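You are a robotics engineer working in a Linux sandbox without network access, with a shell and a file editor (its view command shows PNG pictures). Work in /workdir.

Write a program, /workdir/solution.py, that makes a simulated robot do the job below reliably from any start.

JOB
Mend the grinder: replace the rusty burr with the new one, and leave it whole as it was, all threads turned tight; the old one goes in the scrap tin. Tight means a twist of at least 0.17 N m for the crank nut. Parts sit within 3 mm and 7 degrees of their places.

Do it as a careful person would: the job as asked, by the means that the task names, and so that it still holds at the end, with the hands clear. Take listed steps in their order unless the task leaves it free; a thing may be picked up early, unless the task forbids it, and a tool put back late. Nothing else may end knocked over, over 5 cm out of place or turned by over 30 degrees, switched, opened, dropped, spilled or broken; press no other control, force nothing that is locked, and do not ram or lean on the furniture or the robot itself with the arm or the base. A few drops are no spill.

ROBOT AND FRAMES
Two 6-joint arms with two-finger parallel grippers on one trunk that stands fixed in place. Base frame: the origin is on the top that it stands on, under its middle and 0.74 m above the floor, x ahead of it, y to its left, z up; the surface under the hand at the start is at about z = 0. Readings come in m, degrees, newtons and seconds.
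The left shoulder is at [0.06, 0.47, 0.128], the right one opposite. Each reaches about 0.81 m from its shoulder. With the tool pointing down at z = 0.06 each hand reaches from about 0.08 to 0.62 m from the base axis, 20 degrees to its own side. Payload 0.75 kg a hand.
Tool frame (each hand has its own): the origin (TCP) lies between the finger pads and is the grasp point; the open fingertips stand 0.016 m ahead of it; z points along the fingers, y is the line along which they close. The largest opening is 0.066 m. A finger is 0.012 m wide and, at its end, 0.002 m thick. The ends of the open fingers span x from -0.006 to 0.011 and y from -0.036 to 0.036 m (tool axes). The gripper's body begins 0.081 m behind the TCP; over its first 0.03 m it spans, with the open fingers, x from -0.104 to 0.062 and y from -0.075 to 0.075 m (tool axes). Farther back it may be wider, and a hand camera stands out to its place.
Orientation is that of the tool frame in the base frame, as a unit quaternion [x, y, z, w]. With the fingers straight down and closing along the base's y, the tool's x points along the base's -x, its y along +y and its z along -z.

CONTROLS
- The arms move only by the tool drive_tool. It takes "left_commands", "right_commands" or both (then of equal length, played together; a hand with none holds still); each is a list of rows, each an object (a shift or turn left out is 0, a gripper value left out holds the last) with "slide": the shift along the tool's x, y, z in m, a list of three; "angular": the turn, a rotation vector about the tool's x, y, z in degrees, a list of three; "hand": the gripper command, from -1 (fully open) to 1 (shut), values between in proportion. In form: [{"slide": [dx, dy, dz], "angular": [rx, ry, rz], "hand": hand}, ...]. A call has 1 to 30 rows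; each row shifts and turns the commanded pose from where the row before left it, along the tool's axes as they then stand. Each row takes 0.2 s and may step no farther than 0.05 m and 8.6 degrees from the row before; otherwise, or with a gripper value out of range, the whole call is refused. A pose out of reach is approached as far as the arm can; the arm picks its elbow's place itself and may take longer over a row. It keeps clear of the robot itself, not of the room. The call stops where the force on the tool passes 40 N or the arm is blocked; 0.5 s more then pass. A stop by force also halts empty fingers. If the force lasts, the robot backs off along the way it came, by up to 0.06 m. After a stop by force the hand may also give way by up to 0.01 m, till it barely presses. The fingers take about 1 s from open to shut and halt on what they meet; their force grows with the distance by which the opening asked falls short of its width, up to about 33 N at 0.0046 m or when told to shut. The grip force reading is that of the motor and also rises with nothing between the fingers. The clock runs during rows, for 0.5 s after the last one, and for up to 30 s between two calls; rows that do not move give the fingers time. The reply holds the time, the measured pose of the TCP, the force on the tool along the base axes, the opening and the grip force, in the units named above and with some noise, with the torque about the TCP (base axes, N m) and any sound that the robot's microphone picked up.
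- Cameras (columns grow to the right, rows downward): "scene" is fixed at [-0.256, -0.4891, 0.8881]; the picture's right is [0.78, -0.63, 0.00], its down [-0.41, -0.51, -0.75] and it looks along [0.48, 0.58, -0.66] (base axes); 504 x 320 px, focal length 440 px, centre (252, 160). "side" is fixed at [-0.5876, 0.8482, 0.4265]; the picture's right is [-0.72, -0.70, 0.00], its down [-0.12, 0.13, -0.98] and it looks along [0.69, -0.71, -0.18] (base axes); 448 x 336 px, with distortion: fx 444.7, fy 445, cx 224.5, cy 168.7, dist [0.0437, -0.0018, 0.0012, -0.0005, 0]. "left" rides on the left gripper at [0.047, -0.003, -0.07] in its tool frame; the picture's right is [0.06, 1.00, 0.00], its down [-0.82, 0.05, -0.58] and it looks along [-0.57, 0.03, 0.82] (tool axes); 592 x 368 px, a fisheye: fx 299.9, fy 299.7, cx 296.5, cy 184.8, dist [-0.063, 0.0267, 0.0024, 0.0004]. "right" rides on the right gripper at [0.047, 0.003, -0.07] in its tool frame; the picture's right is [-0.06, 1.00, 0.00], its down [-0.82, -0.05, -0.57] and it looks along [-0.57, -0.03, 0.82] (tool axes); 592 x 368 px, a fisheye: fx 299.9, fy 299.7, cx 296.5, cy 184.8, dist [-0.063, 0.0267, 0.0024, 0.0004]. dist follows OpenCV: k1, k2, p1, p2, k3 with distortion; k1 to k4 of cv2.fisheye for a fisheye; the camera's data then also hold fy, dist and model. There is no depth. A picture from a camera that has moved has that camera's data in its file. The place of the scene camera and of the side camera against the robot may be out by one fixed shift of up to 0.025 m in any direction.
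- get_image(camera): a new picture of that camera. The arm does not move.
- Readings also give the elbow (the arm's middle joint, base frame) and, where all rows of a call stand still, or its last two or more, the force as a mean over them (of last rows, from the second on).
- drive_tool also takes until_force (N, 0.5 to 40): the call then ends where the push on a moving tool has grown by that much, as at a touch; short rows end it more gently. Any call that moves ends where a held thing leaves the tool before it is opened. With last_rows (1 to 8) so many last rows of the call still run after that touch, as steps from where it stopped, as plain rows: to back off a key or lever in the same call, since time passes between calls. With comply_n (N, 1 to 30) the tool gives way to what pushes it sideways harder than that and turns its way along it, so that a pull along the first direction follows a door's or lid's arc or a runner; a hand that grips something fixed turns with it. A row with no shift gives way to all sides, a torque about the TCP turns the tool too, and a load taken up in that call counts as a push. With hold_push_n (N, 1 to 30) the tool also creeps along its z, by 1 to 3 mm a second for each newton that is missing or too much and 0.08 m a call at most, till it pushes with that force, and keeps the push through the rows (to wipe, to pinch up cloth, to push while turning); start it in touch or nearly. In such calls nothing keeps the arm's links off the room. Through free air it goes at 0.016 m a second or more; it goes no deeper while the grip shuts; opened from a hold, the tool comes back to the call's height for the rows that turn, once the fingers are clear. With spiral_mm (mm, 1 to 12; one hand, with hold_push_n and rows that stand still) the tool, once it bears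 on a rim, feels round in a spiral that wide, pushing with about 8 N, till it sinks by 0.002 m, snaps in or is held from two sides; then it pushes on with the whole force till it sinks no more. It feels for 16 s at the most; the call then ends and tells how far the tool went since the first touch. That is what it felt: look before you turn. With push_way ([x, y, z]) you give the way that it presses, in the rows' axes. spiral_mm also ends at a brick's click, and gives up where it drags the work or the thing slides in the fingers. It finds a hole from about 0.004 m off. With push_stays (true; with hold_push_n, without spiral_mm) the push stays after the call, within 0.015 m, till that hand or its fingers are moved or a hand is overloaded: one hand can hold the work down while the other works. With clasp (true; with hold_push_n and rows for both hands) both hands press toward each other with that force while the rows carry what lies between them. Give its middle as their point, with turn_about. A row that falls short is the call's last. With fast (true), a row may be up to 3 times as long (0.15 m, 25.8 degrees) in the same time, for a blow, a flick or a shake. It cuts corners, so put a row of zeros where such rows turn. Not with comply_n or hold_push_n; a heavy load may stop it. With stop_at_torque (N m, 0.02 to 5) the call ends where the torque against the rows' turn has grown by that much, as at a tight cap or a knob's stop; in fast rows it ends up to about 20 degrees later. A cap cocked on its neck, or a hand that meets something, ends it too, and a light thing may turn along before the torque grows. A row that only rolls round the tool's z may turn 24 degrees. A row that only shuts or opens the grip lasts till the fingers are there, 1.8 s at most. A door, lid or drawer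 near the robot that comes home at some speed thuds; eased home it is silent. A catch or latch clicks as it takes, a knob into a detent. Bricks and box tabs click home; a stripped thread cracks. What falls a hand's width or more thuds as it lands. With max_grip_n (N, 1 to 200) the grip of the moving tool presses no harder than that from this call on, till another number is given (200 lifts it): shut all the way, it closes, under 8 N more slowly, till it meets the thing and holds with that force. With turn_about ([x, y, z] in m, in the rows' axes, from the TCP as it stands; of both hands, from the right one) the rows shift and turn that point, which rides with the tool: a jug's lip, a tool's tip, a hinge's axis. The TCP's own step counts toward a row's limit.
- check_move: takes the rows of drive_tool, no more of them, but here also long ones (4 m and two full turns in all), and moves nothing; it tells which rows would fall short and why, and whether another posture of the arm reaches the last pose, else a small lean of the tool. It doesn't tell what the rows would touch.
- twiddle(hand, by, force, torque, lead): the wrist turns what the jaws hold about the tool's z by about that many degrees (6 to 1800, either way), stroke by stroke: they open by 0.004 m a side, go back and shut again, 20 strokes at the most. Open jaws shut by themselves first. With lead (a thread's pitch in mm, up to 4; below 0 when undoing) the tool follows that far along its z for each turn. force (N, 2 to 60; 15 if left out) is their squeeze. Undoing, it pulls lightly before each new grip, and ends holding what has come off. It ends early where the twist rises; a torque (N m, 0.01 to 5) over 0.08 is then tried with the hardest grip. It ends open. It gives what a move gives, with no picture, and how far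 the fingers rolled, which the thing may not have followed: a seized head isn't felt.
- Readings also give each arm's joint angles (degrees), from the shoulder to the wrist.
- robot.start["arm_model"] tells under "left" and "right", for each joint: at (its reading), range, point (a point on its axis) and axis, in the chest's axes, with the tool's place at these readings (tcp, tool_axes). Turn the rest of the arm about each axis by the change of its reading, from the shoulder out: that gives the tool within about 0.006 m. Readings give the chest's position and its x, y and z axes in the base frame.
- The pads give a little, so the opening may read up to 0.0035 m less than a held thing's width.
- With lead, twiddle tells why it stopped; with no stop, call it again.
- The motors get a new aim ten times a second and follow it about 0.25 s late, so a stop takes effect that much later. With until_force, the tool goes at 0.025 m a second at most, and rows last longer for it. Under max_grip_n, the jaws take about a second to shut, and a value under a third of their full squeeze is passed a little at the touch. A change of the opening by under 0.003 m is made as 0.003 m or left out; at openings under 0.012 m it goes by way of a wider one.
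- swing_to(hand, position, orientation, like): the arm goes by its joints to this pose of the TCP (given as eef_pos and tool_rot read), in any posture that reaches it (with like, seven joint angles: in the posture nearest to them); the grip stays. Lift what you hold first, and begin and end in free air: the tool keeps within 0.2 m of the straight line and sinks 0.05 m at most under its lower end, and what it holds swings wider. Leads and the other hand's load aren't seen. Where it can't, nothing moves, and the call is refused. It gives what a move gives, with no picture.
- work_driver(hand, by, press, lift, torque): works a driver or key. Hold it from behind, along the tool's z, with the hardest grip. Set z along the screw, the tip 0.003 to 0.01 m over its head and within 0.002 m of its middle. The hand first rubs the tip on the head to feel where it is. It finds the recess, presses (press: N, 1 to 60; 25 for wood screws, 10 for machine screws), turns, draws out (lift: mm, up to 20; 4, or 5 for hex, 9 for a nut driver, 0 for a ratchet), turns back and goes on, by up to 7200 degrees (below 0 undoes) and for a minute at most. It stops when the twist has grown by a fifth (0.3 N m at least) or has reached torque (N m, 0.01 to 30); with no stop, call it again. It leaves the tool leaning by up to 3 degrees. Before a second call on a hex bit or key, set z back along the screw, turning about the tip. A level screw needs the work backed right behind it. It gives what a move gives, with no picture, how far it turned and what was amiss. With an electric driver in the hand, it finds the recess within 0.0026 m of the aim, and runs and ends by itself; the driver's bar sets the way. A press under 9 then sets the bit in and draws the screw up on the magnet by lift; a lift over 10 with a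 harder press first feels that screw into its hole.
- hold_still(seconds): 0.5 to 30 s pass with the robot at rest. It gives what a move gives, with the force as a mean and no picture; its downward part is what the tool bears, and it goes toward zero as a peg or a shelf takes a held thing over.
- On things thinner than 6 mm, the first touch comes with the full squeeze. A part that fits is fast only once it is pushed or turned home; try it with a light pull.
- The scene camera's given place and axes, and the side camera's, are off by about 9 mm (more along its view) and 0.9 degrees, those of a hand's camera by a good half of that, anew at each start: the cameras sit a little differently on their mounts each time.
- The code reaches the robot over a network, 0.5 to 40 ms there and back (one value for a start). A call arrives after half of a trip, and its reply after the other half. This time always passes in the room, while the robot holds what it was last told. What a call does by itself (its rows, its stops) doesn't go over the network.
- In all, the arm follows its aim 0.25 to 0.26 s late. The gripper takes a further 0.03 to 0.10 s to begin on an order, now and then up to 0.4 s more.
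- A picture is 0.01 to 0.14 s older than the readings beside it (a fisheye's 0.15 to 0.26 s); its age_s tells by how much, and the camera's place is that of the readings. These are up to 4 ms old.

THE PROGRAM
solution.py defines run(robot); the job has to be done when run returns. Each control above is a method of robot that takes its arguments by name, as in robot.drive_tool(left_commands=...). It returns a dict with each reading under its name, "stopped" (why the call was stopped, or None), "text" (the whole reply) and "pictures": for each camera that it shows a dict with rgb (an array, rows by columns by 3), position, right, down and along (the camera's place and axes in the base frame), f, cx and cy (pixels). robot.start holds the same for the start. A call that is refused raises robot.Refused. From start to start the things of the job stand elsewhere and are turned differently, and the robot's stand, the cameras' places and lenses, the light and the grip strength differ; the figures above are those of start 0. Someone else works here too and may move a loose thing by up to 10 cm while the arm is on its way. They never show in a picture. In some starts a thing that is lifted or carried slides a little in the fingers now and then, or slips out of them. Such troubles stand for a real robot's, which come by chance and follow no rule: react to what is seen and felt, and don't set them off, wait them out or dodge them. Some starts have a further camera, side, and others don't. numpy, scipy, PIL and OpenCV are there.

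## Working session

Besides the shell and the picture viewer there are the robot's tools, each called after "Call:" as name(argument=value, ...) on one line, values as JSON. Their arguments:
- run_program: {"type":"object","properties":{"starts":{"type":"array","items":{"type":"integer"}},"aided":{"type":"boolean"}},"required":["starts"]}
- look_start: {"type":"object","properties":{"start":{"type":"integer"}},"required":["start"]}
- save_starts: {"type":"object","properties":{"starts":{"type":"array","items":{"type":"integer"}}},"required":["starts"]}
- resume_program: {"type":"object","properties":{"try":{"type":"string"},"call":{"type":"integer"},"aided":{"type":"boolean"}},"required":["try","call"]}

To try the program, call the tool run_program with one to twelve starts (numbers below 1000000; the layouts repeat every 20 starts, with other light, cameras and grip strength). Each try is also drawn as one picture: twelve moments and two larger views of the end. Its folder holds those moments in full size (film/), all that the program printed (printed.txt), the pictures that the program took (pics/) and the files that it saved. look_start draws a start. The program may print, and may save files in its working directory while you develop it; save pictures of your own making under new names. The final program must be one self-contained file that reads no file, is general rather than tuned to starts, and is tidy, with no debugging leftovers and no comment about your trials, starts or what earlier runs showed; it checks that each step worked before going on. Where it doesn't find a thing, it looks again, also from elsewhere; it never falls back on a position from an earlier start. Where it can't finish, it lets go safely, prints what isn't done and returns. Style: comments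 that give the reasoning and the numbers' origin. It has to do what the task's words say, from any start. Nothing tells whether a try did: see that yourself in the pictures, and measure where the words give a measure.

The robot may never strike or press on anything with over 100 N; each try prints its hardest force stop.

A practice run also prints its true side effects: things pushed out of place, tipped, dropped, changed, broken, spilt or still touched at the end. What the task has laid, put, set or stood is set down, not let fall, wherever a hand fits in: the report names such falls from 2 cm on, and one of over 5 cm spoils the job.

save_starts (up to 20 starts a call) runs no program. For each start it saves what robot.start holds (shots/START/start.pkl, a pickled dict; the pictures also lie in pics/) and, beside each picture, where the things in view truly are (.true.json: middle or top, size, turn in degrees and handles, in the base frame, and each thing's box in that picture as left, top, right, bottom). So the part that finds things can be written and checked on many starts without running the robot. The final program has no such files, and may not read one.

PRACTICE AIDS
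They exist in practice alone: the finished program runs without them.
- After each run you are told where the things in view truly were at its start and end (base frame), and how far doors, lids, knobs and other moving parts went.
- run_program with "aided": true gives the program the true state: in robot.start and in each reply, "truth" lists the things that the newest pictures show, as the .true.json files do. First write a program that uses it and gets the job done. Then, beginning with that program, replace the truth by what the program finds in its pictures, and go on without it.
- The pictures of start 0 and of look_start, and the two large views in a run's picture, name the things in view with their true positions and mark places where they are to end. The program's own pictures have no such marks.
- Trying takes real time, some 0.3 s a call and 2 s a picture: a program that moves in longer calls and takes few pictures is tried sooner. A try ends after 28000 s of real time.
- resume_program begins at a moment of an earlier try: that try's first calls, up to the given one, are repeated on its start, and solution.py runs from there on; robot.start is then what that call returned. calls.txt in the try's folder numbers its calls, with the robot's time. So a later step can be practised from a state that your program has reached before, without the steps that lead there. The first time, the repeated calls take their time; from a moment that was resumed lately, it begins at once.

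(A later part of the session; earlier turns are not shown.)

```bash
cd /workdir && cat src/d_hand.py
```

```text
# ---------------------------------------------------------------- one arm and its camera

# Of the seven joint readings, the third is always 0.
JOINTS = [0, 1, 3, 4, 5, 6]
# Friction lets each joint stand anywhere within this band round its command (measured by
# running the joints slowly to and fro).
PLAY = np.array([0.72, 1.45, 1.2, 0.35, 0.5, 0.65]) * DEG
# From arm_model: the wrist lies this far behind the TCP, and two links of about equal length
# join it to the shoulder. At REACH the elbow is still bent by 15 degrees.
WRIST, LINK, REACH = 0.2, 0.303, 0.601


class Hand:
    """An arm. Its poses are true ones: the readings q plus joint offsets found by its camera.

    eye is the camera's pose in the tool frame and held that of the load. squeezed is the opening
    at which the load was taken, clearest the share of its outline that its last measure showed.
    """

    def __init__(self, robot, side):
        self.robot, self.side = robot, side
        model, chest = robot.start["arm_model"][side], np.array(robot.start["chest position"])
        self.tool = pose(np.array(model["tcp"]) + chest, square_up(model["tool_axes"]))
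        self.points = np.array(model["point"])[JOINTS] + chest
        axes = np.array(model["axis"])[JOINTS]
        # The arms mirror each other. Here the last joint of both counts the way a nut is undone.
        self.signs = np.r_[np.ones(5), -np.sign(axes[5] @ self.tool[:3, 2])]
        self.axes = axes * (self.signs / np.linalg.norm(axes, axis=1))[:, None]
        self.at = np.radians(model["at"])[JOINTS] * self.signs
        self.range = np.radians(model["range"])[JOINTS].T + [[DEG], [-DEG]]
        self.shoulder = self.points[1]
        self.offset, self.sag = np.zeros(6), np.zeros(6)
        self.load, self.held, self.squeezed, self.clearest = None, None, 0.0, 0.0
        self.read(robot.start)
        view = View(robot.start["pictures"][side])
        self.eye = inv(self.T) @ view.T
        self.eye_known = self.find_fingers(view)
        self.reset_command()

    def fk(self, q):
        """Tool pose and Jacobian at joint angles q."""
        T, axes, points = np.eye(4), [], []
        for axis, point, angle in zip(self.axes, self.points, q - self.at):
            axes.append(T[:3, :3] @ axis)
            points.append(apply(T, point))
            R = rot(axis * angle)
            T = T @ pose(point - R @ point, R)
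        T, axes = T @ self.tool, np.array(axes)
        return T, np.vstack([np.cross(axes, T[:3, 3] - np.array(points)).T, axes.T])

    def ik(self, T, q):
        """Joint readings near q that bring the tool truly to T, or None."""
        q = q + self.offset
        for _ in range(40):
            now, J = self.fk(q)
            error = gap(now, T)
            if np.abs(error).max() < 5e-6:
                return q - self.offset
            step = np.linalg.solve(J.T @ J + 1e-6 * np.eye(6), J.T @ error)
            q = q + step * min(1, 0.4 / np.abs(step).max())
            q[2] = max(q[2], 3 * DEG)
        return None

    @property
    def T(self):
        return self.fk(self.q + self.offset)[0]

    def bearing(self, place):
        """The direction of a place from the shoulder."""
        return math.atan2(place[1] - self.shoulder[1], place[0] - self.shoulder[0])

    def roll_at(self, T):
        """The last joint's angle with the tool at T."""
        return wrap(heading_of(T) - self.bearing(T[:3, 3]))

    def links(self, T):
        """Wrist and elbow with the tool at T."""
        wrist = T[:3, 3] - WRIST * T[:3, 2]
        out = wrist - self.shoulder
        over = UP - out * out[2] / (out @ out)
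        rise = math.sqrt(max(0.0, LINK ** 2 - out @ out / 4))
        return wrist, self.shoulder + out / 2 + rise * over / np.linalg.norm(over)

    def strain(self, T):
        """0 for an easy posture, rising to about 1 at a joint's limit, and infinite beyond; the
        limits are the ranges in arm_model less a few degrees for the offsets.
        A wrist that is nearly straight spins wildly for small moves, so that is a limit too.
        An arm that is folded up would bring a camera that looks back against its own base."""
        wrist, elbow = self.links(T)
        span, forearm = np.linalg.norm(wrist - self.shoulder), (wrist - elbow) / LINK
        bend = math.acos(np.clip(forearm @ T[:3, 2], -1, 1))
        hinge, lateral = np.cross(forearm, T[:3, 2]), toward(self.bearing(wrist) + math.pi / 2)
        roll = abs(math.atan2(hinge @ T[:3, 0], hinge @ T[:3, 1]))
        if (span > REACH or math.hypot(*(wrist - self.shoulder)[:2]) < 0.16 or roll > 160 * DEG
                or abs(self.roll_at(T)) > 160 * DEG or not 20 * DEG < bend < 123 * DEG
                or hinge @ lateral < 0 or span < 0.26 and roll > 85 * DEG):
            return math.inf
        return (max(0.0, span - 0.54) / (REACH - 0.54)) ** 2 + 0.5 * (roll / math.pi) ** 2

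    def headroom(self, T):
        """How far the tool can rise from T; nothing here needs it higher than 0.38 m."""
        out = self.links(T)[0] - self.shoulder
        return min(math.sqrt(max(0.0, REACH ** 2 - out[:2] @ out[:2])) - out[2], 0.38 - T[2, 3])

    def between(self, A, B, share):
        """A pose on the way from A to B that turns the way the last joint's range allows."""
        turn = self.bearing(B[:3, 3]) + self.roll_at(B) - self.bearing(A[:3, 3]) - self.roll_at(A)
        tilt = rotvec(rot(-turn * UP) @ B[:3, :3] @ A[:3, :3].T)
        return pose(A[:3, 3] + share * (B[:3, 3] - A[:3, 3]),
                    rot(share * turn * UP) @ rot(share * tilt) @ A[:3, :3])

    def read(self, reply):
        """Takes this arm's readings from a reply, and passes the reply on."""
        side = self.side
        told = pose(reply[side + "_eef_pos"],
                    Rotation.from_quat(reply[side + "_tool_rot"]).as_matrix())
        q = np.radians(reply[side + "_joint angles"])[JOINTS] * self.signs
        # Angles come in steps of 0.1 degree, the place in steps of 0.1 mm: blend the two.
        T, J = self.fk(q)
        weight = np.repeat([1 / 1e-4, 1 / 1.2e-3], 3)
        A = J * weight[:, None]
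        self.q = q + np.linalg.solve(A.T @ A + np.eye(6) / 8e-4 ** 2, A.T @ (gap(T, told) * weight))
        self.width = reply[side + "_gripper_width"]
        self.force = np.array(reply[side + "_wrist_force"])
        self.twist = reply[side + "_ft_torque"][2]
        return reply

    def reset_command(self):
        """Rows count from the commanded pose, which no reading tells. A swing of no length sets
        it to where the arm stands; where that is refused, it is near there anyway."""
        self.command, T = self.q.copy(), self.fk(self.q)[0]
        with contextlib.suppress(self.robot.Refused):
            self.read(self.robot.swing_to(
                hand=self.side, position=T[:3, 3].tolist(),
                orientation=Rotation.from_matrix(T[:3, :3]).as_quat().tolist(),
                like=np.insert(self.q * self.signs / DEG, 2, 0).tolist()))

    def rows(self, start, end):
        """The rows from one joint command to the next, halved till drive_tool allows them."""
        step = gap(np.eye(4), inv(self.fk(start)[0]) @ self.fk(end)[0])
        most = 22 if np.array_equal(start[:5], end[:5]) else 8.4
        if np.linalg.norm(step[:3]) > 0.048 or np.linalg.norm(step[3:]) > most * DEG:
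            return self.rows(start, (start + end) / 2) + self.rows((start + end) / 2, end)
        return [{"slide": step[:3].tolist(), "angular": (step[3:] / DEG).tolist()}]

    def send(self, commands, rest=0, **options):
        """Drives through joint commands and stands still for rest rows. Tells whether a stop on
        torque ended that; any other stop, or the loss of the load, is a setback."""
        commands, stopped = np.clip(commands, *self.range), None
        rows = sum(map(self.rows, [self.command, *commands], commands), []) + [{}] * rest
        while rows and not stopped:
            call, rows = {self.side + "_commands": rows[:30]}, rows[30:]
            reply = self.read(self.robot.drive_tool(**call, **options))
            stopped = reply["stopped"] or "out of reach" in reply["text"] and "fell short"
        self.command = commands[-1]
        if stopped:
            self.reset_command()
        if self.load and (abs(self.width - self.squeezed) > 5 * MM
                          or "left the tool" in (stopped or "")):
            part = self.load
            self.let_go()
            raise Setback(f"the {part.name} slipped out of the fingers")
        if stopped and not (options and "torque" in stopped):
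            raise Setback(f"the {self.side} arm {stopped}")
        return bool(stopped)

    def follow(self, path, touching=False):
        """Runs through joint readings, leading each joint by nearly half its play as it turns.
        What a joint still trails by in free air is its sag under the load."""
        for piece in np.array_split(np.array(path), math.ceil(len(path) / 27)):
            start, last, command = self.q, self.q, self.command
            sense, commands = np.zeros(6), []
            for q in piece:
                turns = np.abs(q - last) > 0.1 * DEG
                sense = np.where(turns, np.sign(q - last), sense)
                command = np.where(turns, q + self.sag + 0.85 * sense * PLAY / 2, command)
                last = np.where(turns, q, last)
                commands.append(command)
            self.send(commands, rest=1)
            slid = (sense != 0) & (np.abs(self.q - start) > 0.3 * DEG) & (not touching)
            lag = self.command - self.q - 0.85 * sense * PLAY / 2
            self.sag += slid * 0.5 * (lag - self.sag)

    def line(self, *poses, step=0.015, touching=False):
        """Moves the tool in straight lines through poses, by step or 6 degrees a row at most."""
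        start, q, path = self.T, self.q, []
        for T in poses:
            turn = np.linalg.norm(gap(start, self.between(start, T, 0.25))[3:]) * 4
            count = max(1, math.ceil(np.linalg.norm(T[:3, 3] - start[:3, 3]) / step),
                        math.ceil(turn / (6 * DEG)))
            for i in range(1, count + 1):
                q = self.ik(self.between(start, T, i / count), q)
                if q is None:
                    raise Setback(f"the {self.side} arm cannot reach {np.round(T[:3, 3], 3)}")
                path.append(q)
            start = T
        self.follow(path, touching)

    def settle(self, T, within=0.5 * MM, tries=8, height=3.0):
        """Creeps onto T, by choice with the joints that friction already lets slide that way.
        The height may be off by so many times more. Joints that stick and slip cannot make the
        smallest steps, so each try asks for less."""
        # A turn counts as the shift that it makes 0.08 m away, the length of the largest part.
        weight = np.array([1, 1, 0.5, 0.08, 0.08, 0.08])
        for _ in range(tries):
            # Friction alone reads under 6 N upward; more means that something is in the way.
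            if self.force[2] > 12:
                return self.relax()
            # In free air a joint stands within its play, so the sag cannot be far from its lag.
            lag = self.command - self.q
            self.sag = np.clip(self.sag, lag - 0.6 * PLAY, lag + 0.6 * PLAY)
            now, J = self.fk(self.q + self.offset)
            error = gap(now, T)
            if (math.hypot(*error[:2]) < within and abs(error[2]) < height * within
                    and np.linalg.norm(error[3:]) < max(0.8 * DEG, within / 0.06)):
                return
            within *= 1.2
            # Each joint may go either way, at a cost that grows with the play it has to cross.
            A, lag = J * weight[:, None], lag - self.sag
            lever = np.linalg.norm(A, axis=0)
            slack = np.maximum(0, 0.4 - np.r_[lag / PLAY, -lag / PLAY])
            cost = np.diag(np.tile(lever, 2) * (0.12 + 0.7 * slack))
            both = nnls(np.vstack([np.c_[A, -A], cost]), np.r_[error * weight, np.zeros(12)])[0]
            step = both[:6] - both[6:]
            jump = np.sign(step) * np.maximum(0, 0.275 * PLAY - np.sign(step) * lag)
            step = np.clip((np.abs(step) * lever > 0.2 * MM) * (step + jump), -2 * DEG, 2 * DEG)
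            self.send([self.command + step])

    def sink(self, drop, over=None):
        """A small step down. The heavy joints slide on evenly, as they need not turn back, while
        the light wrist steers toward the pose over. Tells how far the tool really sank."""
        now, J = self.fk(self.q + self.offset)
        step = np.linalg.solve(J, [0, 0, -drop, 0, 0, 0])
        if over is not None:
            step[3:] += 0.8 * np.linalg.solve(J[[0, 1, 5], 3:], gap(now, over)[[0, 1, 5]])
            sense = np.sign(step) * (np.abs(step) > 0.06 * DEG)
            lag = sense * (self.command - self.q - self.sag)
            step[3:] += (sense * np.clip(0.35 * PLAY - lag, 0, 0.8 * PLAY))[3:]
        self.send([self.command + step])
        return now[2, 3] - self.T[2, 3]

    def roll(self, to, step=20 * DEG, **options):
        """Turns the last joint alone; tells whether a stop ended that early."""
        angles = np.linspace(self.command[5], to, 2 + int(abs(to - self.command[5]) / step))
        return self.send([np.r_[self.command[:5], angle] for angle in angles[1:]], 2, **options)

    def relax(self):
        """Takes the push off, so that nothing springs when the fingers open."""
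        self.send([self.q + self.sag])

    def jaws(self, width):
        rows = [{"hand": float(np.clip(1 - 2 * width / OPEN, -1, 1))}]
        self.read(self.robot.drive_tool(**{self.side + "_commands": rows}))

    def take(self, part, grip):
        """Shuts the fingers; the opening tells whether they hold the part as was meant."""
        self.jaws(0)
        if abs(self.width - grip.width) > 3 * MM:
            raise Setback(f"the fingers did not close on the {part.name}")
        # The fingers have pushed it to the middle between them.
        held = inv(self.T) @ part.T
        self.load, self.squeezed, self.clearest = part, self.width, 0.0
        self.held = pose((0, -(held @ grip.T)[1, 3], 0)) @ held

    @property
    def grip(self):
        return Grip(inv(self.held), self.squeezed, 0)

    def let_go(self, width=None):
        """Opens the fingers. Where the load then lies has to be seen anew."""
        if self.load:
            self.load.T, self.load.seen, self.load = self.T @ self.held, False, None
        self.jaws(width or opening(max(self.width, self.squeezed)))

    def look(self):
        """A picture with the camera's true place and the fingers masked out. It is up to 0.26 s
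        old, so the arm rests first."""
        self.read(self.robot.hold_still(seconds=0.5))
        view = View(self.robot.get_image(camera=self.side)["pictures"][self.side])
        view.T = self.T @ self.eye
        if not self.eye_known and self.width > OPEN - MM:
            self.eye_known = self.find_fingers(view)
            view.T = self.T @ self.eye
        hide_fingers(view, self.width, inv(self.eye))
        return view

    def find_fingers(self, view):
        """Finds how the camera sits on the hand, from the open fingers' outline. Its given place
        may be out by a centimetre or more, so all shifts up to 22 mm are tried first."""
        guess = inv(self.eye)
        edge = finger_outline(view, self.width, guess)
        steps = np.arange(-22, 23, 2.0) * MM
        shifts = np.stack(np.meshgrid(steps, steps, steps), -1).reshape(-1, 3)
        black = cv2.GaussianBlur(view.like["black"], (0, 0), 3)
        at, out = view.project(edge.points[::3, None] + shifts), 5 * edge.normals[::3, None]
        best = shifts[(sample(black, at - out) - sample(black, at + out)).mean(0).argmax()]
        found = fit(view, lambda T: finger_outline(view, self.width, T), pose(best) @ guess,
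                    [5 * MM] * 3 + [0.35 * DEG, 0.15 * DEG, 0.35 * DEG], pose(PAD))
        say("fingers", self.side, found.share, mmdeg(gap(self.eye, inv(found.T))))  #D
        if found.share > 0.8:
            self.eye = inv(found.T)
        return found.share > 0.8
```

```bash
cd /workdir && cat src/e_room.py
```

```text
# ---------------------------------------------------------------- finding things

def table_grid(cell):
    """Places all over the table, as far as the arms reach."""
    x, y = np.meshgrid(np.arange(-0.15, 0.75, cell), np.arange(-0.7, 0.7, cell), indexing="ij")
    return np.dstack([x, y, 0 * x])


def disc(radius, cell):
    """The distances from the middle of a square of cells that holds a circle."""
    n = math.ceil(radius / cell)
    return np.hypot(*np.mgrid[-n:n + 1, -n:n + 1]) * cell


def places_of(view, blob, height, count=6):
    """Places at which the picture, seen as a map at some height, shows a blob."""
    cell = max(2 * MM, blob.outer / 12)
    grid = table_grid(cell) + height * UP
    like, shown = (np.float32(a) for a in view.match(blob.stuff, grid))
    r = disc(2.1 * blob.outer, cell)

    def mean(inner, outer):
        mask = (r >= inner) & (r <= outer)
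        mask = np.float32(mask / mask.sum())
        return cv2.filter2D(like, -1, mask) / np.maximum(cv2.filter2D(shown, -1, mask), 0.7)

    score = mean(blob.inner, blob.outer) - 1.5 * mean(1.6 * blob.outer, 2.1 * blob.outer)
    for _ in range(count):
        i, j = np.unravel_index(score.argmax(), score.shape)
        if score[i, j] < 0.15:
            return
        score[np.linalg.norm(grid - grid[i, j], axis=2) < 1.5 * blob.outer] = 0
        yield grid[i, j]


def guesses(view, thing, blob, place, level):
    """For each way a thing can rest on a level, the turns that lay its outline best round its
    blob, seen toward place. From one turn tried to the next it moves by about 7 pixels."""
    eye = view.T[:3, 3]
    pixel = np.linalg.norm(place - eye) / view.focal[0]
    extent = np.linalg.norm(thing.hull - blob.centre, axis=1).max()
    step = np.clip(7 * pixel / extent, 4 * DEG, 20 * DEG)
    for rest in thing.rests:
        height = apply(thing.lying(level * UP, rest), blob.centre)[2]
        at = eye + (place - eye) * (height - eye[2]) / (place[2] - eye[2])
        period = thing.period if abs(rest[2, 2]) > 0.99 else 2 * math.pi
        poses = [pose(at, rot(yaw * UP) @ rest) @ pose(-blob.centre)
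                 for yaw in np.linspace(0, period, 1 + int(period / step), endpoint=False)]
        scores = np.array([best_shift(view, outline(view, thing.solids, inv(view.T) @ T),
                                      (4 * MM + 0.1 * extent) / pixel)[1] for T in poses])
        peaks = scores * (scores >= np.maximum(np.roll(scores, 1), np.roll(scores, -1)))
        yield from (poses[i] for i in np.argsort(-peaks)[:3] if peaks[i] > 0)


def identify(view, thing, poses, others=()):
    """The best fit from any of the poses: resting as guessed or, after a tumble, leaning."""
    def refit(T, tilt=0.6, **options):
        return measure(view, thing, T, (8, 8, 3, tilt, tilt, 10), others,
                       about=inv(T) @ pose(thing.centre(T)), **options)

    fits = sorted((refit(T, shift=18) for T in poses), key=evidence, reverse=True)
    fits = [found for found in fits[:3] if found.count]
    fits = [refit(turned(view, thing, found.T, others))
            if thing.marks and abs(found.T[2, 2]) > 0.9 else found for found in fits]
    best = max(fits, key=evidence, default=NO_FIT)
    if not (fits and thing.upset and len(thing.rests) > 1):
        return best
    leaning = max((refit(found.T, 15) for found in fits), key=evidence)
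    return leaning if evidence(leaning) > 1.15 * evidence(best) else best


def turned(view, part, T, others):
    """A ring fits nearly as well at any turn. So its marks, the ears or the bar, are turned till
    those of their edges that a turn shifts meet the most contrast. In doubt the turn stays."""
    T, steps = inv(view.T) @ T, np.arange(-2, 3)[:, None]
    hiding = ([(solid, T) for solid in part.solids if solid not in part.marks]
              + [(solid, inv(view.T) @ P) for other, P in others for solid in other.solids])

    def contrast(pixels, across):
        rgb = sample(view.rgb, pixels[:, None] + steps * across[:, None])
        return np.linalg.norm(rgb[:, 2:] - rgb[:, :-2], axis=2).max(1) / (rgb.mean((1, 2)) + 20)

    def score(turn):
        edge = outline(view, part.marks, T @ upright(0, 0, 0, turn), hiding, spacing=3)
        if not len(edge.pixels):
            return 0.5 * (turn == 0)
        along = edge.normals[:, ::-1] * (1, -1)
        shifted = normals_of(view, edge.points, np.cross(T[:3, 2], edge.points - T[:3, 3]))[1]
        gain = contrast(edge.pixels, edge.normals) - contrast(edge.pixels, along)
        return gain.clip(-0.5, 0.5) @ np.abs((shifted * along).sum(1)) + 0.5 * (turn == 0)

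    return view.T @ T @ upright(0, 0, 0, max(np.arange(-90, 90, 3) * DEG, key=score))


def measure(view, thing, guess, spread, others=(), solids=None, about=None, **options):
    """Fits a thing near the pose guess, which is trusted to spread: three shifts in mm and three
    turns in degrees. others are (thing, pose) pairs that may hide it."""
    eye = inv(view.T)
    hiding = [(solid, eye @ T) for other, T in others for solid in other.solids]
    spread = np.array(spread) * np.repeat([MM, DEG], 3)
    found = fit(view, lambda T: outline(view, solids or thing.solids, T, hiding, spacing=4),
                eye @ guess, spread, thing.middle if about is None else about, **options)
    trace(view, thing, solids or thing.solids, hiding, guess, found)  #D
    return found._replace(T=view.T @ found.T)


def clearness(found):
    return found.share * found.sure


def evidence(found):
    """Edge points that bear a fit out, less half as many as do not."""
    return found.count * (1.5 - 0.5 / max(found.share, 0.01))


# ---------------------------------------------------------------- where there is room

class Room:
    """Maps of the table: the heights of what stands on it, and where it was seen to be bare."""

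    CELL = 5 * MM
    # Room kept round obstacles, sideways and above: at the least, and by choice.
    MARGINS = ((7 * MM, 3 * MM), (25 * MM, 18 * MM))

    def __init__(self, shoulders):
        self.grid = table_grid(self.CELL)
        # A mast stands in the middle, and each arm on a low eight-sided plate (sizes as seen
        # in the fixed cameras' pictures).
        self.robot = np.float32(self.within((0, 0), 0.06))
        sides = np.array([toward(angle * DEG) for angle in range(0, 360, 45)]).T
        for shoulder in shoulders:
            plate = ((self.grid - shoulder) @ sides).max(2) < 0.102
            self.robot += 0.012 * plate + 0.18 * self.within(shoulder, 0.065)
        # Till the leaflet is found, its height may be met anywhere.
        self.leaflet = np.full_like(self.robot, 0.265)

    def within(self, place, radius):
        return np.linalg.norm(self.grid[..., :2] - place[:2], axis=2) < radius

    def cells(self, points):
        cells = np.round((points[..., :2] - self.grid[0, 0, :2]) / self.CELL).astype(int)
        return np.clip(cells, 0, np.array(self.robot.shape) - 1)

    def at(self, chart, points):
        cells = self.cells(points)
        return chart[cells[..., 0], cells[..., 1]]

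    def heights(self, things):
        """The map of what stands on the table: the robot, the leaflet and these things."""
        heights = np.maximum(self.robot, self.leaflet)
        for thing in things:
            for solid in thing.solids:
                points, layer = apply(thing.T, solid.hull), np.zeros_like(heights)
                cv2.fillConvexPoly(layer, cv2.convexHull(np.int32(self.cells(points)[:, ::-1])),
                                   float(points[:, 2].max()))
                heights = np.maximum(heights, layer)
        return heights

    def floors(self, things):
        """For each of the margins, the height that any point of the hand has to stay above."""
        heights = self.heights(things)
        standing = heights > TIN_FLOOR + 3 * MM
        return [cv2.dilate(np.float32(np.where(standing, heights + above, -1)),
                           np.uint8(disc(beside, self.CELL) <= beside + MM))
                for beside, above in self.MARGINS]

    def depths(self, floors, hand, T, points):
        """How far the tool at T has to rise to clear each floor; the forearm counts too."""
        wrist, elbow = hand.links(T)
        side = 0.03 * toward(hand.bearing(wrist) + math.pi / 2)
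        arm = np.linspace(wrist, elbow, 16) - 0.035 * UP
        points = np.vstack([apply(T, points), arm, arm + side, arm - side])
        return np.array([(self.at(floor, points) - points[:, 2]).max() for floor in floors])

    def bare(self, view):
        """Where a picture shows the table top, and which cells it shows at all."""
        like, shown = view.match("table", self.grid)
        return cv2.medianBlur(np.float32(like), 3) > 0.5, shown

    def find_leaflet(self, views, near):
        """The leaflet is an easel 0.42 m wide: find its foot line, with table before it and
        paper behind it. From there it rises to 0.265 m within 0.09 m and is 0.195 m deep."""
        table = np.any([self.bare(view)[0] for view in views], 0)
        paper = np.any([view.match("steel", self.grid)[0] > 0.5 for view in views], 0) & ~table
        chart = np.float32(paper) - table
        patch = np.moveaxis(np.mgrid[-45:46, -45:46, :1], 0, -1)[:, :, 0] * self.CELL
        best = (0.3, None, None)
        for yaw in np.arange(-60, 61, 2) * DEG:
            depth, along, _ = np.moveaxis(patch @ rot(yaw * UP), -1, 0)
            mask = np.sign(depth) * (np.abs(depth) < 0.03) * (np.abs(along) < 0.21)
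            score = cv2.filter2D(chart, -1, np.float32(mask / np.abs(mask).sum()),
                                 borderType=cv2.BORDER_CONSTANT) * self.within(near, 0.33)
            if score.max() > best[0]:
                best = (score.max(), self.grid.reshape(-1, 3)[score.argmax()], yaw)
        _, foot, yaw = best
        say("leaflet", best[0], foot, yaw and yaw / DEG)  #D
        if foot is None:
            return False
        depth, along, _ = np.moveaxis((self.grid - foot) @ rot(yaw * UP), -1, 0)
        self.leaflet = np.float32(np.clip(depth * 0.265 / 0.09, 0.01, 0.265)
                                  * ((depth > -5 * MM) & (depth < 0.2) & (np.abs(along) < 0.22)))
        return True

    def route(self, floors, hand, goal, points):
        """The shortest way to goal: straight or bowed to a side, and lifted over what is below.
        A load is raised before it goes across, so that it is never swung toward a thing."""
        start, best = hand.T, (math.inf, None)
        line = goal[:3, 3] - start[:3, 3]
        turn = abs(hand.roll_at(goal) - hand.roll_at(start))
        shares = np.linspace(0, 1, 3 + int(max(np.linalg.norm(line) / 0.012, turn / (5 * DEG))))
        straight = [hand.between(start, goal, share) for share in shares]
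        aside = toward(math.atan2(line[1], line[0]) + math.pi / 2)
        for bow in (0, 0.06, -0.06, 0.12, -0.12, 0.2, -0.2):
            poses = [pose(out * aside) @ T
                     for out, T in zip(bow * np.sin(math.pi * shares), straight)]
            least, wanted = np.array([self.depths(floors, hand, T, points) for T in poses]).T
            lowest = np.array([apply(T, points)[:, 2].min() for T in poses])
            least, wanted = np.maximum(least, -lowest), np.maximum(wanted, 0.018 - lowest)
            most = np.array([hand.headroom(T) for T in poses])
            lifts = taut(shares, np.clip(wanted, 0, 0.3))
            if hand.load:
                level = np.array([T[2, 3] for T in poses])
                lifts = np.maximum.accumulate((level + lifts)[::-1])[::-1] - level
            lifts = np.minimum(lifts, most)
            poses = [raised(T, lift) for T, lift in zip(poses, lifts)]
            if (least > lifts).any():
                continue
            poses.append(goal)
            places = np.array([T[:3, 3] for T in [start] + poses])
            cost = (np.linalg.norm(np.diff(places, axis=0), axis=1).sum() + abs(bow)
                    + 10 * np.clip(wanted - lifts, 0, 0.03).max())
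            best = min(best, (cost, poses), key=lambda option: option[0])
        return best[1]


def taut(x, y):
    """The heights of a string pulled tight over the points (x, y)."""
    corners = []
    for point in zip(x, y):
        while len(corners) > 1:
            (x0, y0), (x1, y1) = corners[-2:]
            if (y1 - y0) * (point[0] - x0) > (point[1] - y0) * (x1 - x0):
                break
            corners.pop()
        corners.append(point)
    return np.interp(x, *zip(*corners))
```

```bash
cd /workdir && cat src/f_scene.py
```

```text
# ---------------------------------------------------------------- what is where

# A wide search can take one of two close edges for the other; so a narrow one is tried too.
NARROW = (3, 3, 2, 2)
# The slides (mm) and swings (degrees) in the fingers from which a held part's fit is started.
SLIPS = [(0, 0), (4, 0), (0, 8), (0, -8), (8, 0), (0, 18), (0, -18), (12, 0), (16, 0)]


class Scene:
    """Knows where the things are, moves the hands among them and looks at them."""

    def __init__(self, robot):
        self.hands = [Hand(robot, "left"), Hand(robot, "right")]
        self.room = Room([hand.shoulder for hand in self.hands])
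        self.body, self.tin = body(), tin()
        self.nut, self.crank, self.hopper = nut(), crank(), hopper()
        self.old, self.new = burr("rusty burr", "rust", "rust"), burr("new burr", "steel", "mirror")
        self.everything = [self.body, self.tin, self.nut, self.crank, self.hopper,
                           self.old, self.new]
        self.leaflet_found = False
        # How unsure the joint offsets of both arms are, and the grinder's x, y and turn. The 2 to 6
        # degrees by which a hand is off come mostly from the light wrist.
        self.doubt = np.diag(np.r_[np.tile([0.6, 0.7, 0.9, 2.5, 2.5, 2.5], 2) * DEG,
                                   0.05, 0.05, 10 * DEG] ** 2)

    def things(self, *but):
        """The things that are known to lie somewhere."""
        held = [hand.load for hand in self.hands]
        return [thing for thing in self.everything
                if thing.T is not None and thing not in held and thing not in but]

    def over(self, below, place, reach):
        return below.T is not None and (np.abs(apply(inv(below.T), place)[:2]) < reach).all()

    def mounted(self, thing):
        return thing is self.body or (thing.T is not None and tilt_of(thing.T) < 30 * DEG and
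                                      self.over(self.body, apply(thing.T, thing.foot * UP), 0.03))

    def in_tin(self, place):
        return self.over(self.tin, place, (0.062, 0.052))

    def grinder(self):
        return [thing for thing in self.things() if self.mounted(thing)]

    def misfit(self, part):
        """Shift and turn of a part against its place in the grinder."""
        about = pose(part.foot * UP)
        error = gap(about, inv(self.body.T) @ part.T @ about)
        error[5] = wrap(error[5], part.period) if part.period else 0
        return error

    def lies(self, part):
        """Where a part is: in its "seat", elsewhere on the "grinder", on the "table", in the "tin"
        or on its "brim". Seated means within the task's 3 mm and 7 degrees, less the measure's
        error. A part that is right down has been centred by its seat, so its height counts most."""
        if self.mounted(part):
            error = np.abs(self.misfit(part))
            near = (error[:3] < (4 * MM, 4 * MM, 2.5 * MM)).all()
            return "seat" if near and np.linalg.norm(error[3:]) < 6.2 * DEG else "grinder"
        if not self.in_tin(part.centre()):
            return "table"
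        inside = np.abs(apply(inv(self.tin.T), part.points())[:, :2]) < (0.066, 0.056)
        return "tin" if inside.all() and part.centre()[2] < TIN_FLOOR + 0.03 else "brim"

    # ------------------------------------------------------------ moving about

    def shape(self, hand):
        points = hand_points(hand.width)
        return np.vstack([points, hand.load.points(hand.held)]) if hand.load else points

    def travel(self, hand, goal):
        """One arm moves at a time, while the other waits over its own side of the table."""
        for other in self.hands:
            if other is not hand:
                self.rest(other)
        self.go(hand, goal)

    def go(self, hand, goal):
        """Moves through free air; with a load at half the speed, so that it does not swing."""
        route = self.room.route(self.room.floors(self.things()), hand, goal, self.shape(hand))
        if route is None:
            raise Setback(f"the {hand.side} hand has no clear way to {np.round(goal[:3, 3], 2)}")
        if not hand.load:
            route = route[:-2:2] + route[-2:]
        hand.line(*route, step=0.015 if hand.load else 0.027)

    def rest(self, hand):
        """Straight before its shoulder, and higher than anything on the table."""
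        place = (0.28, hand.shoulder[1], 0.32)
        if np.linalg.norm(hand.T[:3, 3] - place) > 0.05:
            self.go(hand, pose(place, downward(0)))

    def viewpoint(self, hand, target, distance, heading=None):
        """A pose that shows target just under the fingertips, 22 degrees from the tool's z."""
        heading = hand.bearing(target) if heading is None else heading
        floors, shape = self.room.floors(self.things()), self.shape(hand)
        heights = self.room.heights([thing for thing in self.things()
                                     if np.linalg.norm((thing.centre() - target)[:2]) > 0.03])
        options = []
        for turn, lean, further in itertools.product((0, 25, -25, 50, -50, 90, -90),
                                                     (0, 10, 20, 30), (1, 1.25, 1.6)):
            R = downward(heading + turn * DEG, lean * DEG)
            eye = target - distance * further * R @ (-math.sin(22 * DEG), 0, math.cos(22 * DEG))
            T, sight = pose(eye - R @ hand.eye[:3, 3], R), np.linspace(eye, target, 30)[:-3]
            cost = abs(turn) / 60 + lean / 30 + 2 * (further - 1) + hand.strain(T)
            if (cost < math.inf and hand.headroom(T) > 0
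                    and self.room.depths(floors, hand, T, shape)[1] < 0):
                hidden = self.leaflet_found and (self.room.at(heights, sight) > sight[:, 2]).any()
                options.append((cost + 3 * hidden, T))
        return min(options, key=lambda option: option[0])[1] if options else None

    def look_at(self, hand, target, distance, heading=None):
        """A picture of a place, or None if the hand cannot get one."""
        T = self.viewpoint(hand, target, distance, heading)
        if T is None:
            return None
        if np.linalg.norm(gap(hand.T, T) * (1, 1, 1, 0.1, 0.1, 0.1)) > 0.015:
            self.travel(hand, T)
        return hand.look()

    def nearest(self, place):
        """The hand to look at a place with: one that holds something stays in charge."""
        busy = [hand for hand in self.hands if hand.load]
        return busy[0] if busy else min(
            self.hands, key=lambda hand: np.linalg.norm(hand.shoulder[:2] - place[:2]))

    # ------------------------------------------------------------ measuring

    def around(self, place, *but):
        """What may hide a thing at place."""
        return ([(thing, thing.T) for thing in self.things(*but) if thing.seen
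                 and np.linalg.norm((thing.centre() - place)[:2]) < 0.2]
                + [(hand.load, hand.T @ hand.held) for hand in self.hands
                   if hand.load and hand.load not in but])

    def calibrate(self, hand, view, found):
        """The grinder stands upright and fast, so its picture tells how far the joints' readings
        are off. A Kalman step; the offsets drift a little with posture and load."""
        mine = slice(0, 6) if hand is self.hands[0] else slice(6, 12)
        in_camera, about = inv(view.T) @ found.T @ self.body.middle, self.body.middle

        def error(x):
            camera = hand.fk(hand.q + x[mine])[0] @ hand.eye
            return gap(about, inv(upright(x[12], x[13], 0, x[14])) @ camera @ in_camera)

        P = self.doubt
        P[mine, mine] += np.eye(6) * (0.1 * DEG) ** 2
        noise = (inv(found.info + np.eye(6))
                 + np.diag(np.repeat([0.1 * MM, 0.1 * DEG], 3) ** 2))
        x = before = np.r_[self.hands[0].offset, self.hands[1].offset, self.body.T[:2, 3],
                           yaw_of(self.body.T)]
        say("  calibrate", hand.side, mmdeg(error(x)), round(found.share, 2), found.count)  #D
        for _ in range(3):
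            J = np.array([error(x + 1e-6 * unit) - error(x) for unit in np.eye(15)]).T / 1e-6
            gain = P @ J.T @ inv(J @ P @ J.T + noise)
            x = before - gain @ (error(x) + J @ (before - x))
        self.doubt = P - gain @ J @ P
        hand.offset = x[mine]
        self.hands[0].offset, self.hands[1].offset = x[:6], x[6:12]
        shift = upright(x[12], x[13], 0, x[14]) @ inv(self.body.T)
        for thing in self.grinder():
            thing.T = shift @ thing.T
        view.T = hand.T @ hand.eye

    def sight(self, hand, view):
        """Corrects a hand by the grinder, if the picture shows enough of it."""
        whole = [self.body] + [self.hopper] * (self.hopper in self.things() and self.hopper.seen
                                               and self.lies(self.hopper) == "seat")
        solids = [solid for thing in whole for solid in thing.solids]
        others = self.around(self.body.T[:3, 3], *whole)
        if not self.hopper.seen:
            others.append((self.hopper, self.body.T))
        for options in ({"reaches": (6, 4, 3, 2, 2)}, {"shift": 24}):
            found = measure(view, self.body, self.body.T, (4, 4, 4, 1.5, 1.5, 1.5), others, solids,
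                            **options)
            if found.sure and found.count > 60:
                self.calibrate(hand, view, found)
                return True
        return False

    def face_grinder(self, hand, heading=None):
        """A close picture of the grinder, by which the hand has been corrected."""
        heading = hand.bearing(self.body.T[:3, 3]) if heading is None else heading
        for turn, distance in ((0, 0.22), (0, 0.28), (30, 0.25), (-30, 0.25)):
            top = self.body.T[:3, 3] + 0.11 * UP
            view = self.look_at(hand, top, distance, heading + turn * DEG)
            if view and self.sight(hand, view):
                return view
        raise Setback("the grinder is not to be seen where it stood")

    def sighting(self, view, thing):
        """The best fit of a thing on the table or in the tin: as it was, else anyhow."""
        heights, eye = self.room.heights([self.body]), view.T[:3, 3]

        def in_sight(place):
            sight = np.linspace(place, eye, 60)
            return (np.linalg.norm(place - eye) < 0.6
                    and (self.room.at(heights, sight) < sight[:, 2] + 0.03).all())

        def possible(found):
            centre = thing.centre(found.T)
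            return found.sure and self.room.at(heights, centre) < centre[2]

        def level(place):
            return TIN_FLOOR * (thing is not self.tin and self.in_tin(place))

        best = NO_FIT
        if thing.T is not None and not self.mounted(thing):
            place, R = thing.centre(), thing.levelled(thing.T)[:3, :3]
            guess = thing.lying(place * (1, 1, 0) + level(place) * UP, R)
            best = identify(view, thing, [guess], self.around(place, thing))
        say("    known", thing.name, round(best.share, 2), best.count)  #D
        for blob in thing.blobs:
            if best.sure and best.share > 0.8:
                break
            for place in filter(in_sight, places_of(view, blob, blob.centre[2] - thing.foot)):
                # From above a ring looks much the same either way up; only a tumble turns it over.
                poses = [T for T in guesses(view, thing, blob, place, level(place))
                         if thing.upset or T[2, 2] > -0.5]
                found = identify(view, thing, poses, self.around(place, thing))
                say("    blob", place, round(found.share, 2), found.count, round(tilt_of(found.T) / DEG))  #D
                if possible(found) and evidence(found) > 1.15 * evidence(best) * best.sure:
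                    best = found
        if not best.sure:
            return NO_FIT
        # An outline that is a pixel off in size puts a thing millimetres too far or too near. The
        # hand knows the table's height to 1.5 mm, so the rest is taken back along the sight; but
        # what has tumbled may lie on top of something.
        place, lowest = thing.centre(best.T), thing.points(best.T)[:, 2].min()
        likely = np.clip(lowest, -1.5 * MM, math.inf if thing.upset else level(place) + 1.5 * MM)
        shift = (place - eye) * (likely - lowest) / (place - eye)[2]
        return best._replace(T=pose(shift) @ best.T)

    def spot(self, view, thing):
        """Notes where a picture shows a loose thing; tells whether it does."""
        found = self.sighting(view, thing)
        if found.count:
            self.note(thing, found.T)
        return found.count > 0

    def note(self, thing, T):
        """Takes a fitted pose as the place where a loose thing lies."""
        thing.T, thing.seen = thing.levelled(thing.alike(T)), True
        say("  note", thing.name, versus(thing))  #D

    def spot_mounted(self, view, part):
        """Finds a part on the grinder: in its seat, or stuck on the way there."""
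        others, best = self.around(self.body.T[:3, 3], part), NO_FIT
        about = pose(part.pad * UP)

        def refit(T, **options):
            return measure(view, part, T, (0.6, 0.6, 3, 2, 2, 8), others, about=about, **options)

        for height in [0] + part.gates + [THREAD] * (part is self.nut):
            turns = range(0, 360, 20) if height and part is self.crank else [0]
            # Till the nut clamps it, the crank hangs to its knob's side by 4 degrees.
            for turn, droop in itertools.product(turns, [0, 4][:1 + (part is self.crank)]):
                guess = (self.body.T @ upright(0, 0, height, turn * DEG) @ about
                         @ pose(R=rot([droop * DEG, 0, 0])) @ inv(about))
                found = refit(guess)
                # A burr that is right down has its ears in their slots.
                if found.count and part.marks and (height or part is self.hopper):
                    found = refit(turned(view, part, found.T, others))
                best = max(best, found, refit(guess, reaches=NARROW), key=clearness)
            if best.share > 0.7:
                break
        if best.sure:
            part.T, part.seen = part.alike(best.T), True
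            say("  mounted", part.name, mmdeg(self.misfit(part)), round(best.share, 2), versus(part))  #D
        return best.sure

    def weigh(self, hand, view):
        """Measures how the part sits in the fingers. They centre it between them and keep it
        parallel to them, but it may slide or swing along the pads, or have rolled as they shut."""
        part, was, pad = hand.load, hand.T @ hand.held, hand.T @ pose(PAD)
        others = self.around(hand.T[:3, 3], part)

        def refit(T, spread=(3, 1, 3, 1, 4, 3), **options):
            return measure(view, part, T, spread, others, about=inv(T) @ pad, **options)

        best = refit(was, reaches=NARROW) if hand.clearest else NO_FIT
        for slide, swing in SLIPS:
            swung = pad @ pose(R=rot([0, swing * DEG, 0])) @ inv(pad) @ was
            found = refit(raised(swung, -slide * MM))
            if found.count and part.marks:
                found = refit(turned(view, part, found.T, others))
            best = max(found, best, key=clearness)
            if best.share > max(0.75, hand.clearest - 0.08):
                break
        # A dark part shows poorly before the dark hopper. A clearer measure holds good then,
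        # unless this picture speaks against it: a slip by 1.5 mm costs a share of 0.2 or more.
        if (best.share < hand.clearest - 0.15
                and refit(was, [0.02] * 6).share > max(0.5, best.share - 0.14)):
            say("  weigh", part.name, "[] as before", round(best.share, 2))  #D
            return True
        if best.sure:
            held = inv(hand.T) @ best.T
            say("  weigh", part.name, mmdeg(gap(hand.held @ pose(part.pad * UP), held @ pose(part.pad * UP))), round(best.share, 2), best.count)  #D
            hand.held, hand.clearest = held, best.share
        return best.sure

    # ------------------------------------------------------------ searching

    def lookouts(self, near):
        """Pictures of the table, beginning at the place near and going farther and farther."""
        places = [np.array([x, y, 0.0])
                  for x in (0.12, 0.27, 0.42) for y in np.linspace(-0.4, 0.4, 6)]
        places.sort(key=lambda place: np.linalg.norm(place[:2] - near[:2]))
        first = near * (1, 1, 0)
        for place, turn, distance in ([(first, 0, 0.25), (first, 50, 0.33)]
                                      + [(place, 0, 0.38) for place in places]):
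            hand = self.nearest(place)
            if self.room.at(self.room.leaflet * self.leaflet_found, place) < 0.1:
                view = self.look_at(hand, place, distance, hand.bearing(place) + turn * DEG)
                if view:
                    yield view

    def confirm(self, hand, thing):
        """A close look, which tells a thing from a chance likeness to it: from there even the
        nut shows some 50 edge points."""
        place = thing.centre()
        heading = heading_of(hand.T) if abs(hand.roll_at(hand.T)) < 1 else None
        view = self.look_at(hand, place, 0.115 + 0.7 * thing.size, heading)
        found = self.sighting(view, thing) if view else NO_FIT
        if evidence(found) > 30:
            self.note(thing, found.T)
        return evidence(found) > 30

    def locate(self, thing, hand=None):
        """Looks for a thing where it was last, then round about."""
        near = self.body.T[:3, 3] if thing.T is None else thing.centre()
        hand, thing.seen = hand or self.nearest(near), False
        if self.over(self.body, near, 0.11) and near[2] > 0.09:
            heading = heading_of(hand.T) if abs(hand.roll_at(hand.T)) < 1 else hand.bearing(near)
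            # That it is not right in its seat is believed only after looks from three sides.
            for turn in (0, 40, -40):
                view = self.face_grinder(hand, heading + turn * DEG)
                if self.spot_mounted(view, thing) and self.lies(thing) == "seat":
                    break
            if thing.seen:
                return
        elif thing.T is not None and self.confirm(hand, thing):
            return
        thing.upset |= thing.T is not None
        for view in self.lookouts(near):
            if self.spot(view, thing) and self.confirm(self.nearest(thing.centre()), thing):
                return
        raise Trouble(f"the {thing.name} is not to be found")

    def find_grinder(self, hand):
        """Finds the whole grinder with a hand whose readings may still be off by degrees."""
        solids = self.body.solids + self.hopper.solids + self.crank.solids
        side, blob = np.sign(hand.shoulder[1]), self.body.blobs[0]
        # The places looked at cover what both arms reach, from the middle outward.
        places = [(x, side * y, 0.1) for y in (0.05, 0.2, -0.1, 0.35) for x in (0.25, 0.15, 0.38)]
        if self.body.T is not None:
            places = [self.body.T[:3, 3] + 0.1 * UP] + places
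        for place in places:
            view = self.look_at(hand, np.array(place), 0.32)
            for x, y, _ in places_of(view, blob, blob.centre[2]) if view else ():
                found = max((measure(view, self.body, upright(x, y, 0, yaw * DEG),
                                     (15, 15, 15, 4, 4, 10), (), solids,
                                     reaches=(16, 12, 9, 6, 4, 3, 2, 2))
                             for yaw in range(0, 360, 30)), key=lambda f: f.share * f.count)
                if found.sure and found.count > 100:
                    if self.body.T is None:
                        for thing in (self.body, self.nut, self.crank, self.hopper, self.old):
                            thing.T, thing.seen = upright(*found.T[:2, 3], 0, yaw_of(found.T)), True
                    self.calibrate(hand, view, found)
                    return True
        return False

    def survey(self):
        """Each hand is corrected by the grinder from three sides and then maps its half."""
        views = []
        for hand in sorted(self.hands, key=lambda hand: abs(hand.T[1, 3])):
            if not self.find_grinder(hand):
                raise Trouble(f"the {hand.side} hand does not find the grinder")
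            place = self.body.T[:3, 3]
            for turn in (-40, 40):
                view = self.look_at(hand, place + 0.1 * UP, 0.28, hand.bearing(place) + turn * DEG)
                if view and self.sight(hand, view):
                    views.append(view)
            for out in np.sign(hand.shoulder[1]) * np.array([0.05, 0.2]):
                view = self.look_at(hand, place + (0.05, out, 0), 0.38, heading=0)
                if view:
                    views.append(view)
        self.leaflet_found = self.room.find_leaflet(views, self.body.T[:3, 3])
        if not self.leaflet_found:
            raise Trouble("the leaflet is not to be found, so it cannot be kept clear of")
        # From here on the grinder is the fixed point that the hands are corrected by.
        self.doubt[12:], self.doubt[:, 12:] = 0, 0
        say("survey", versus(self.body), [hand.offset / DEG for hand in self.hands])  #D
        for thing in (self.tin, self.new):
            found = max((self.sighting(view, thing) for view in views), key=evidence)
            if evidence(found) > 40:
                self.note(thing, found.T)
            else:
                self.locate(thing)
```

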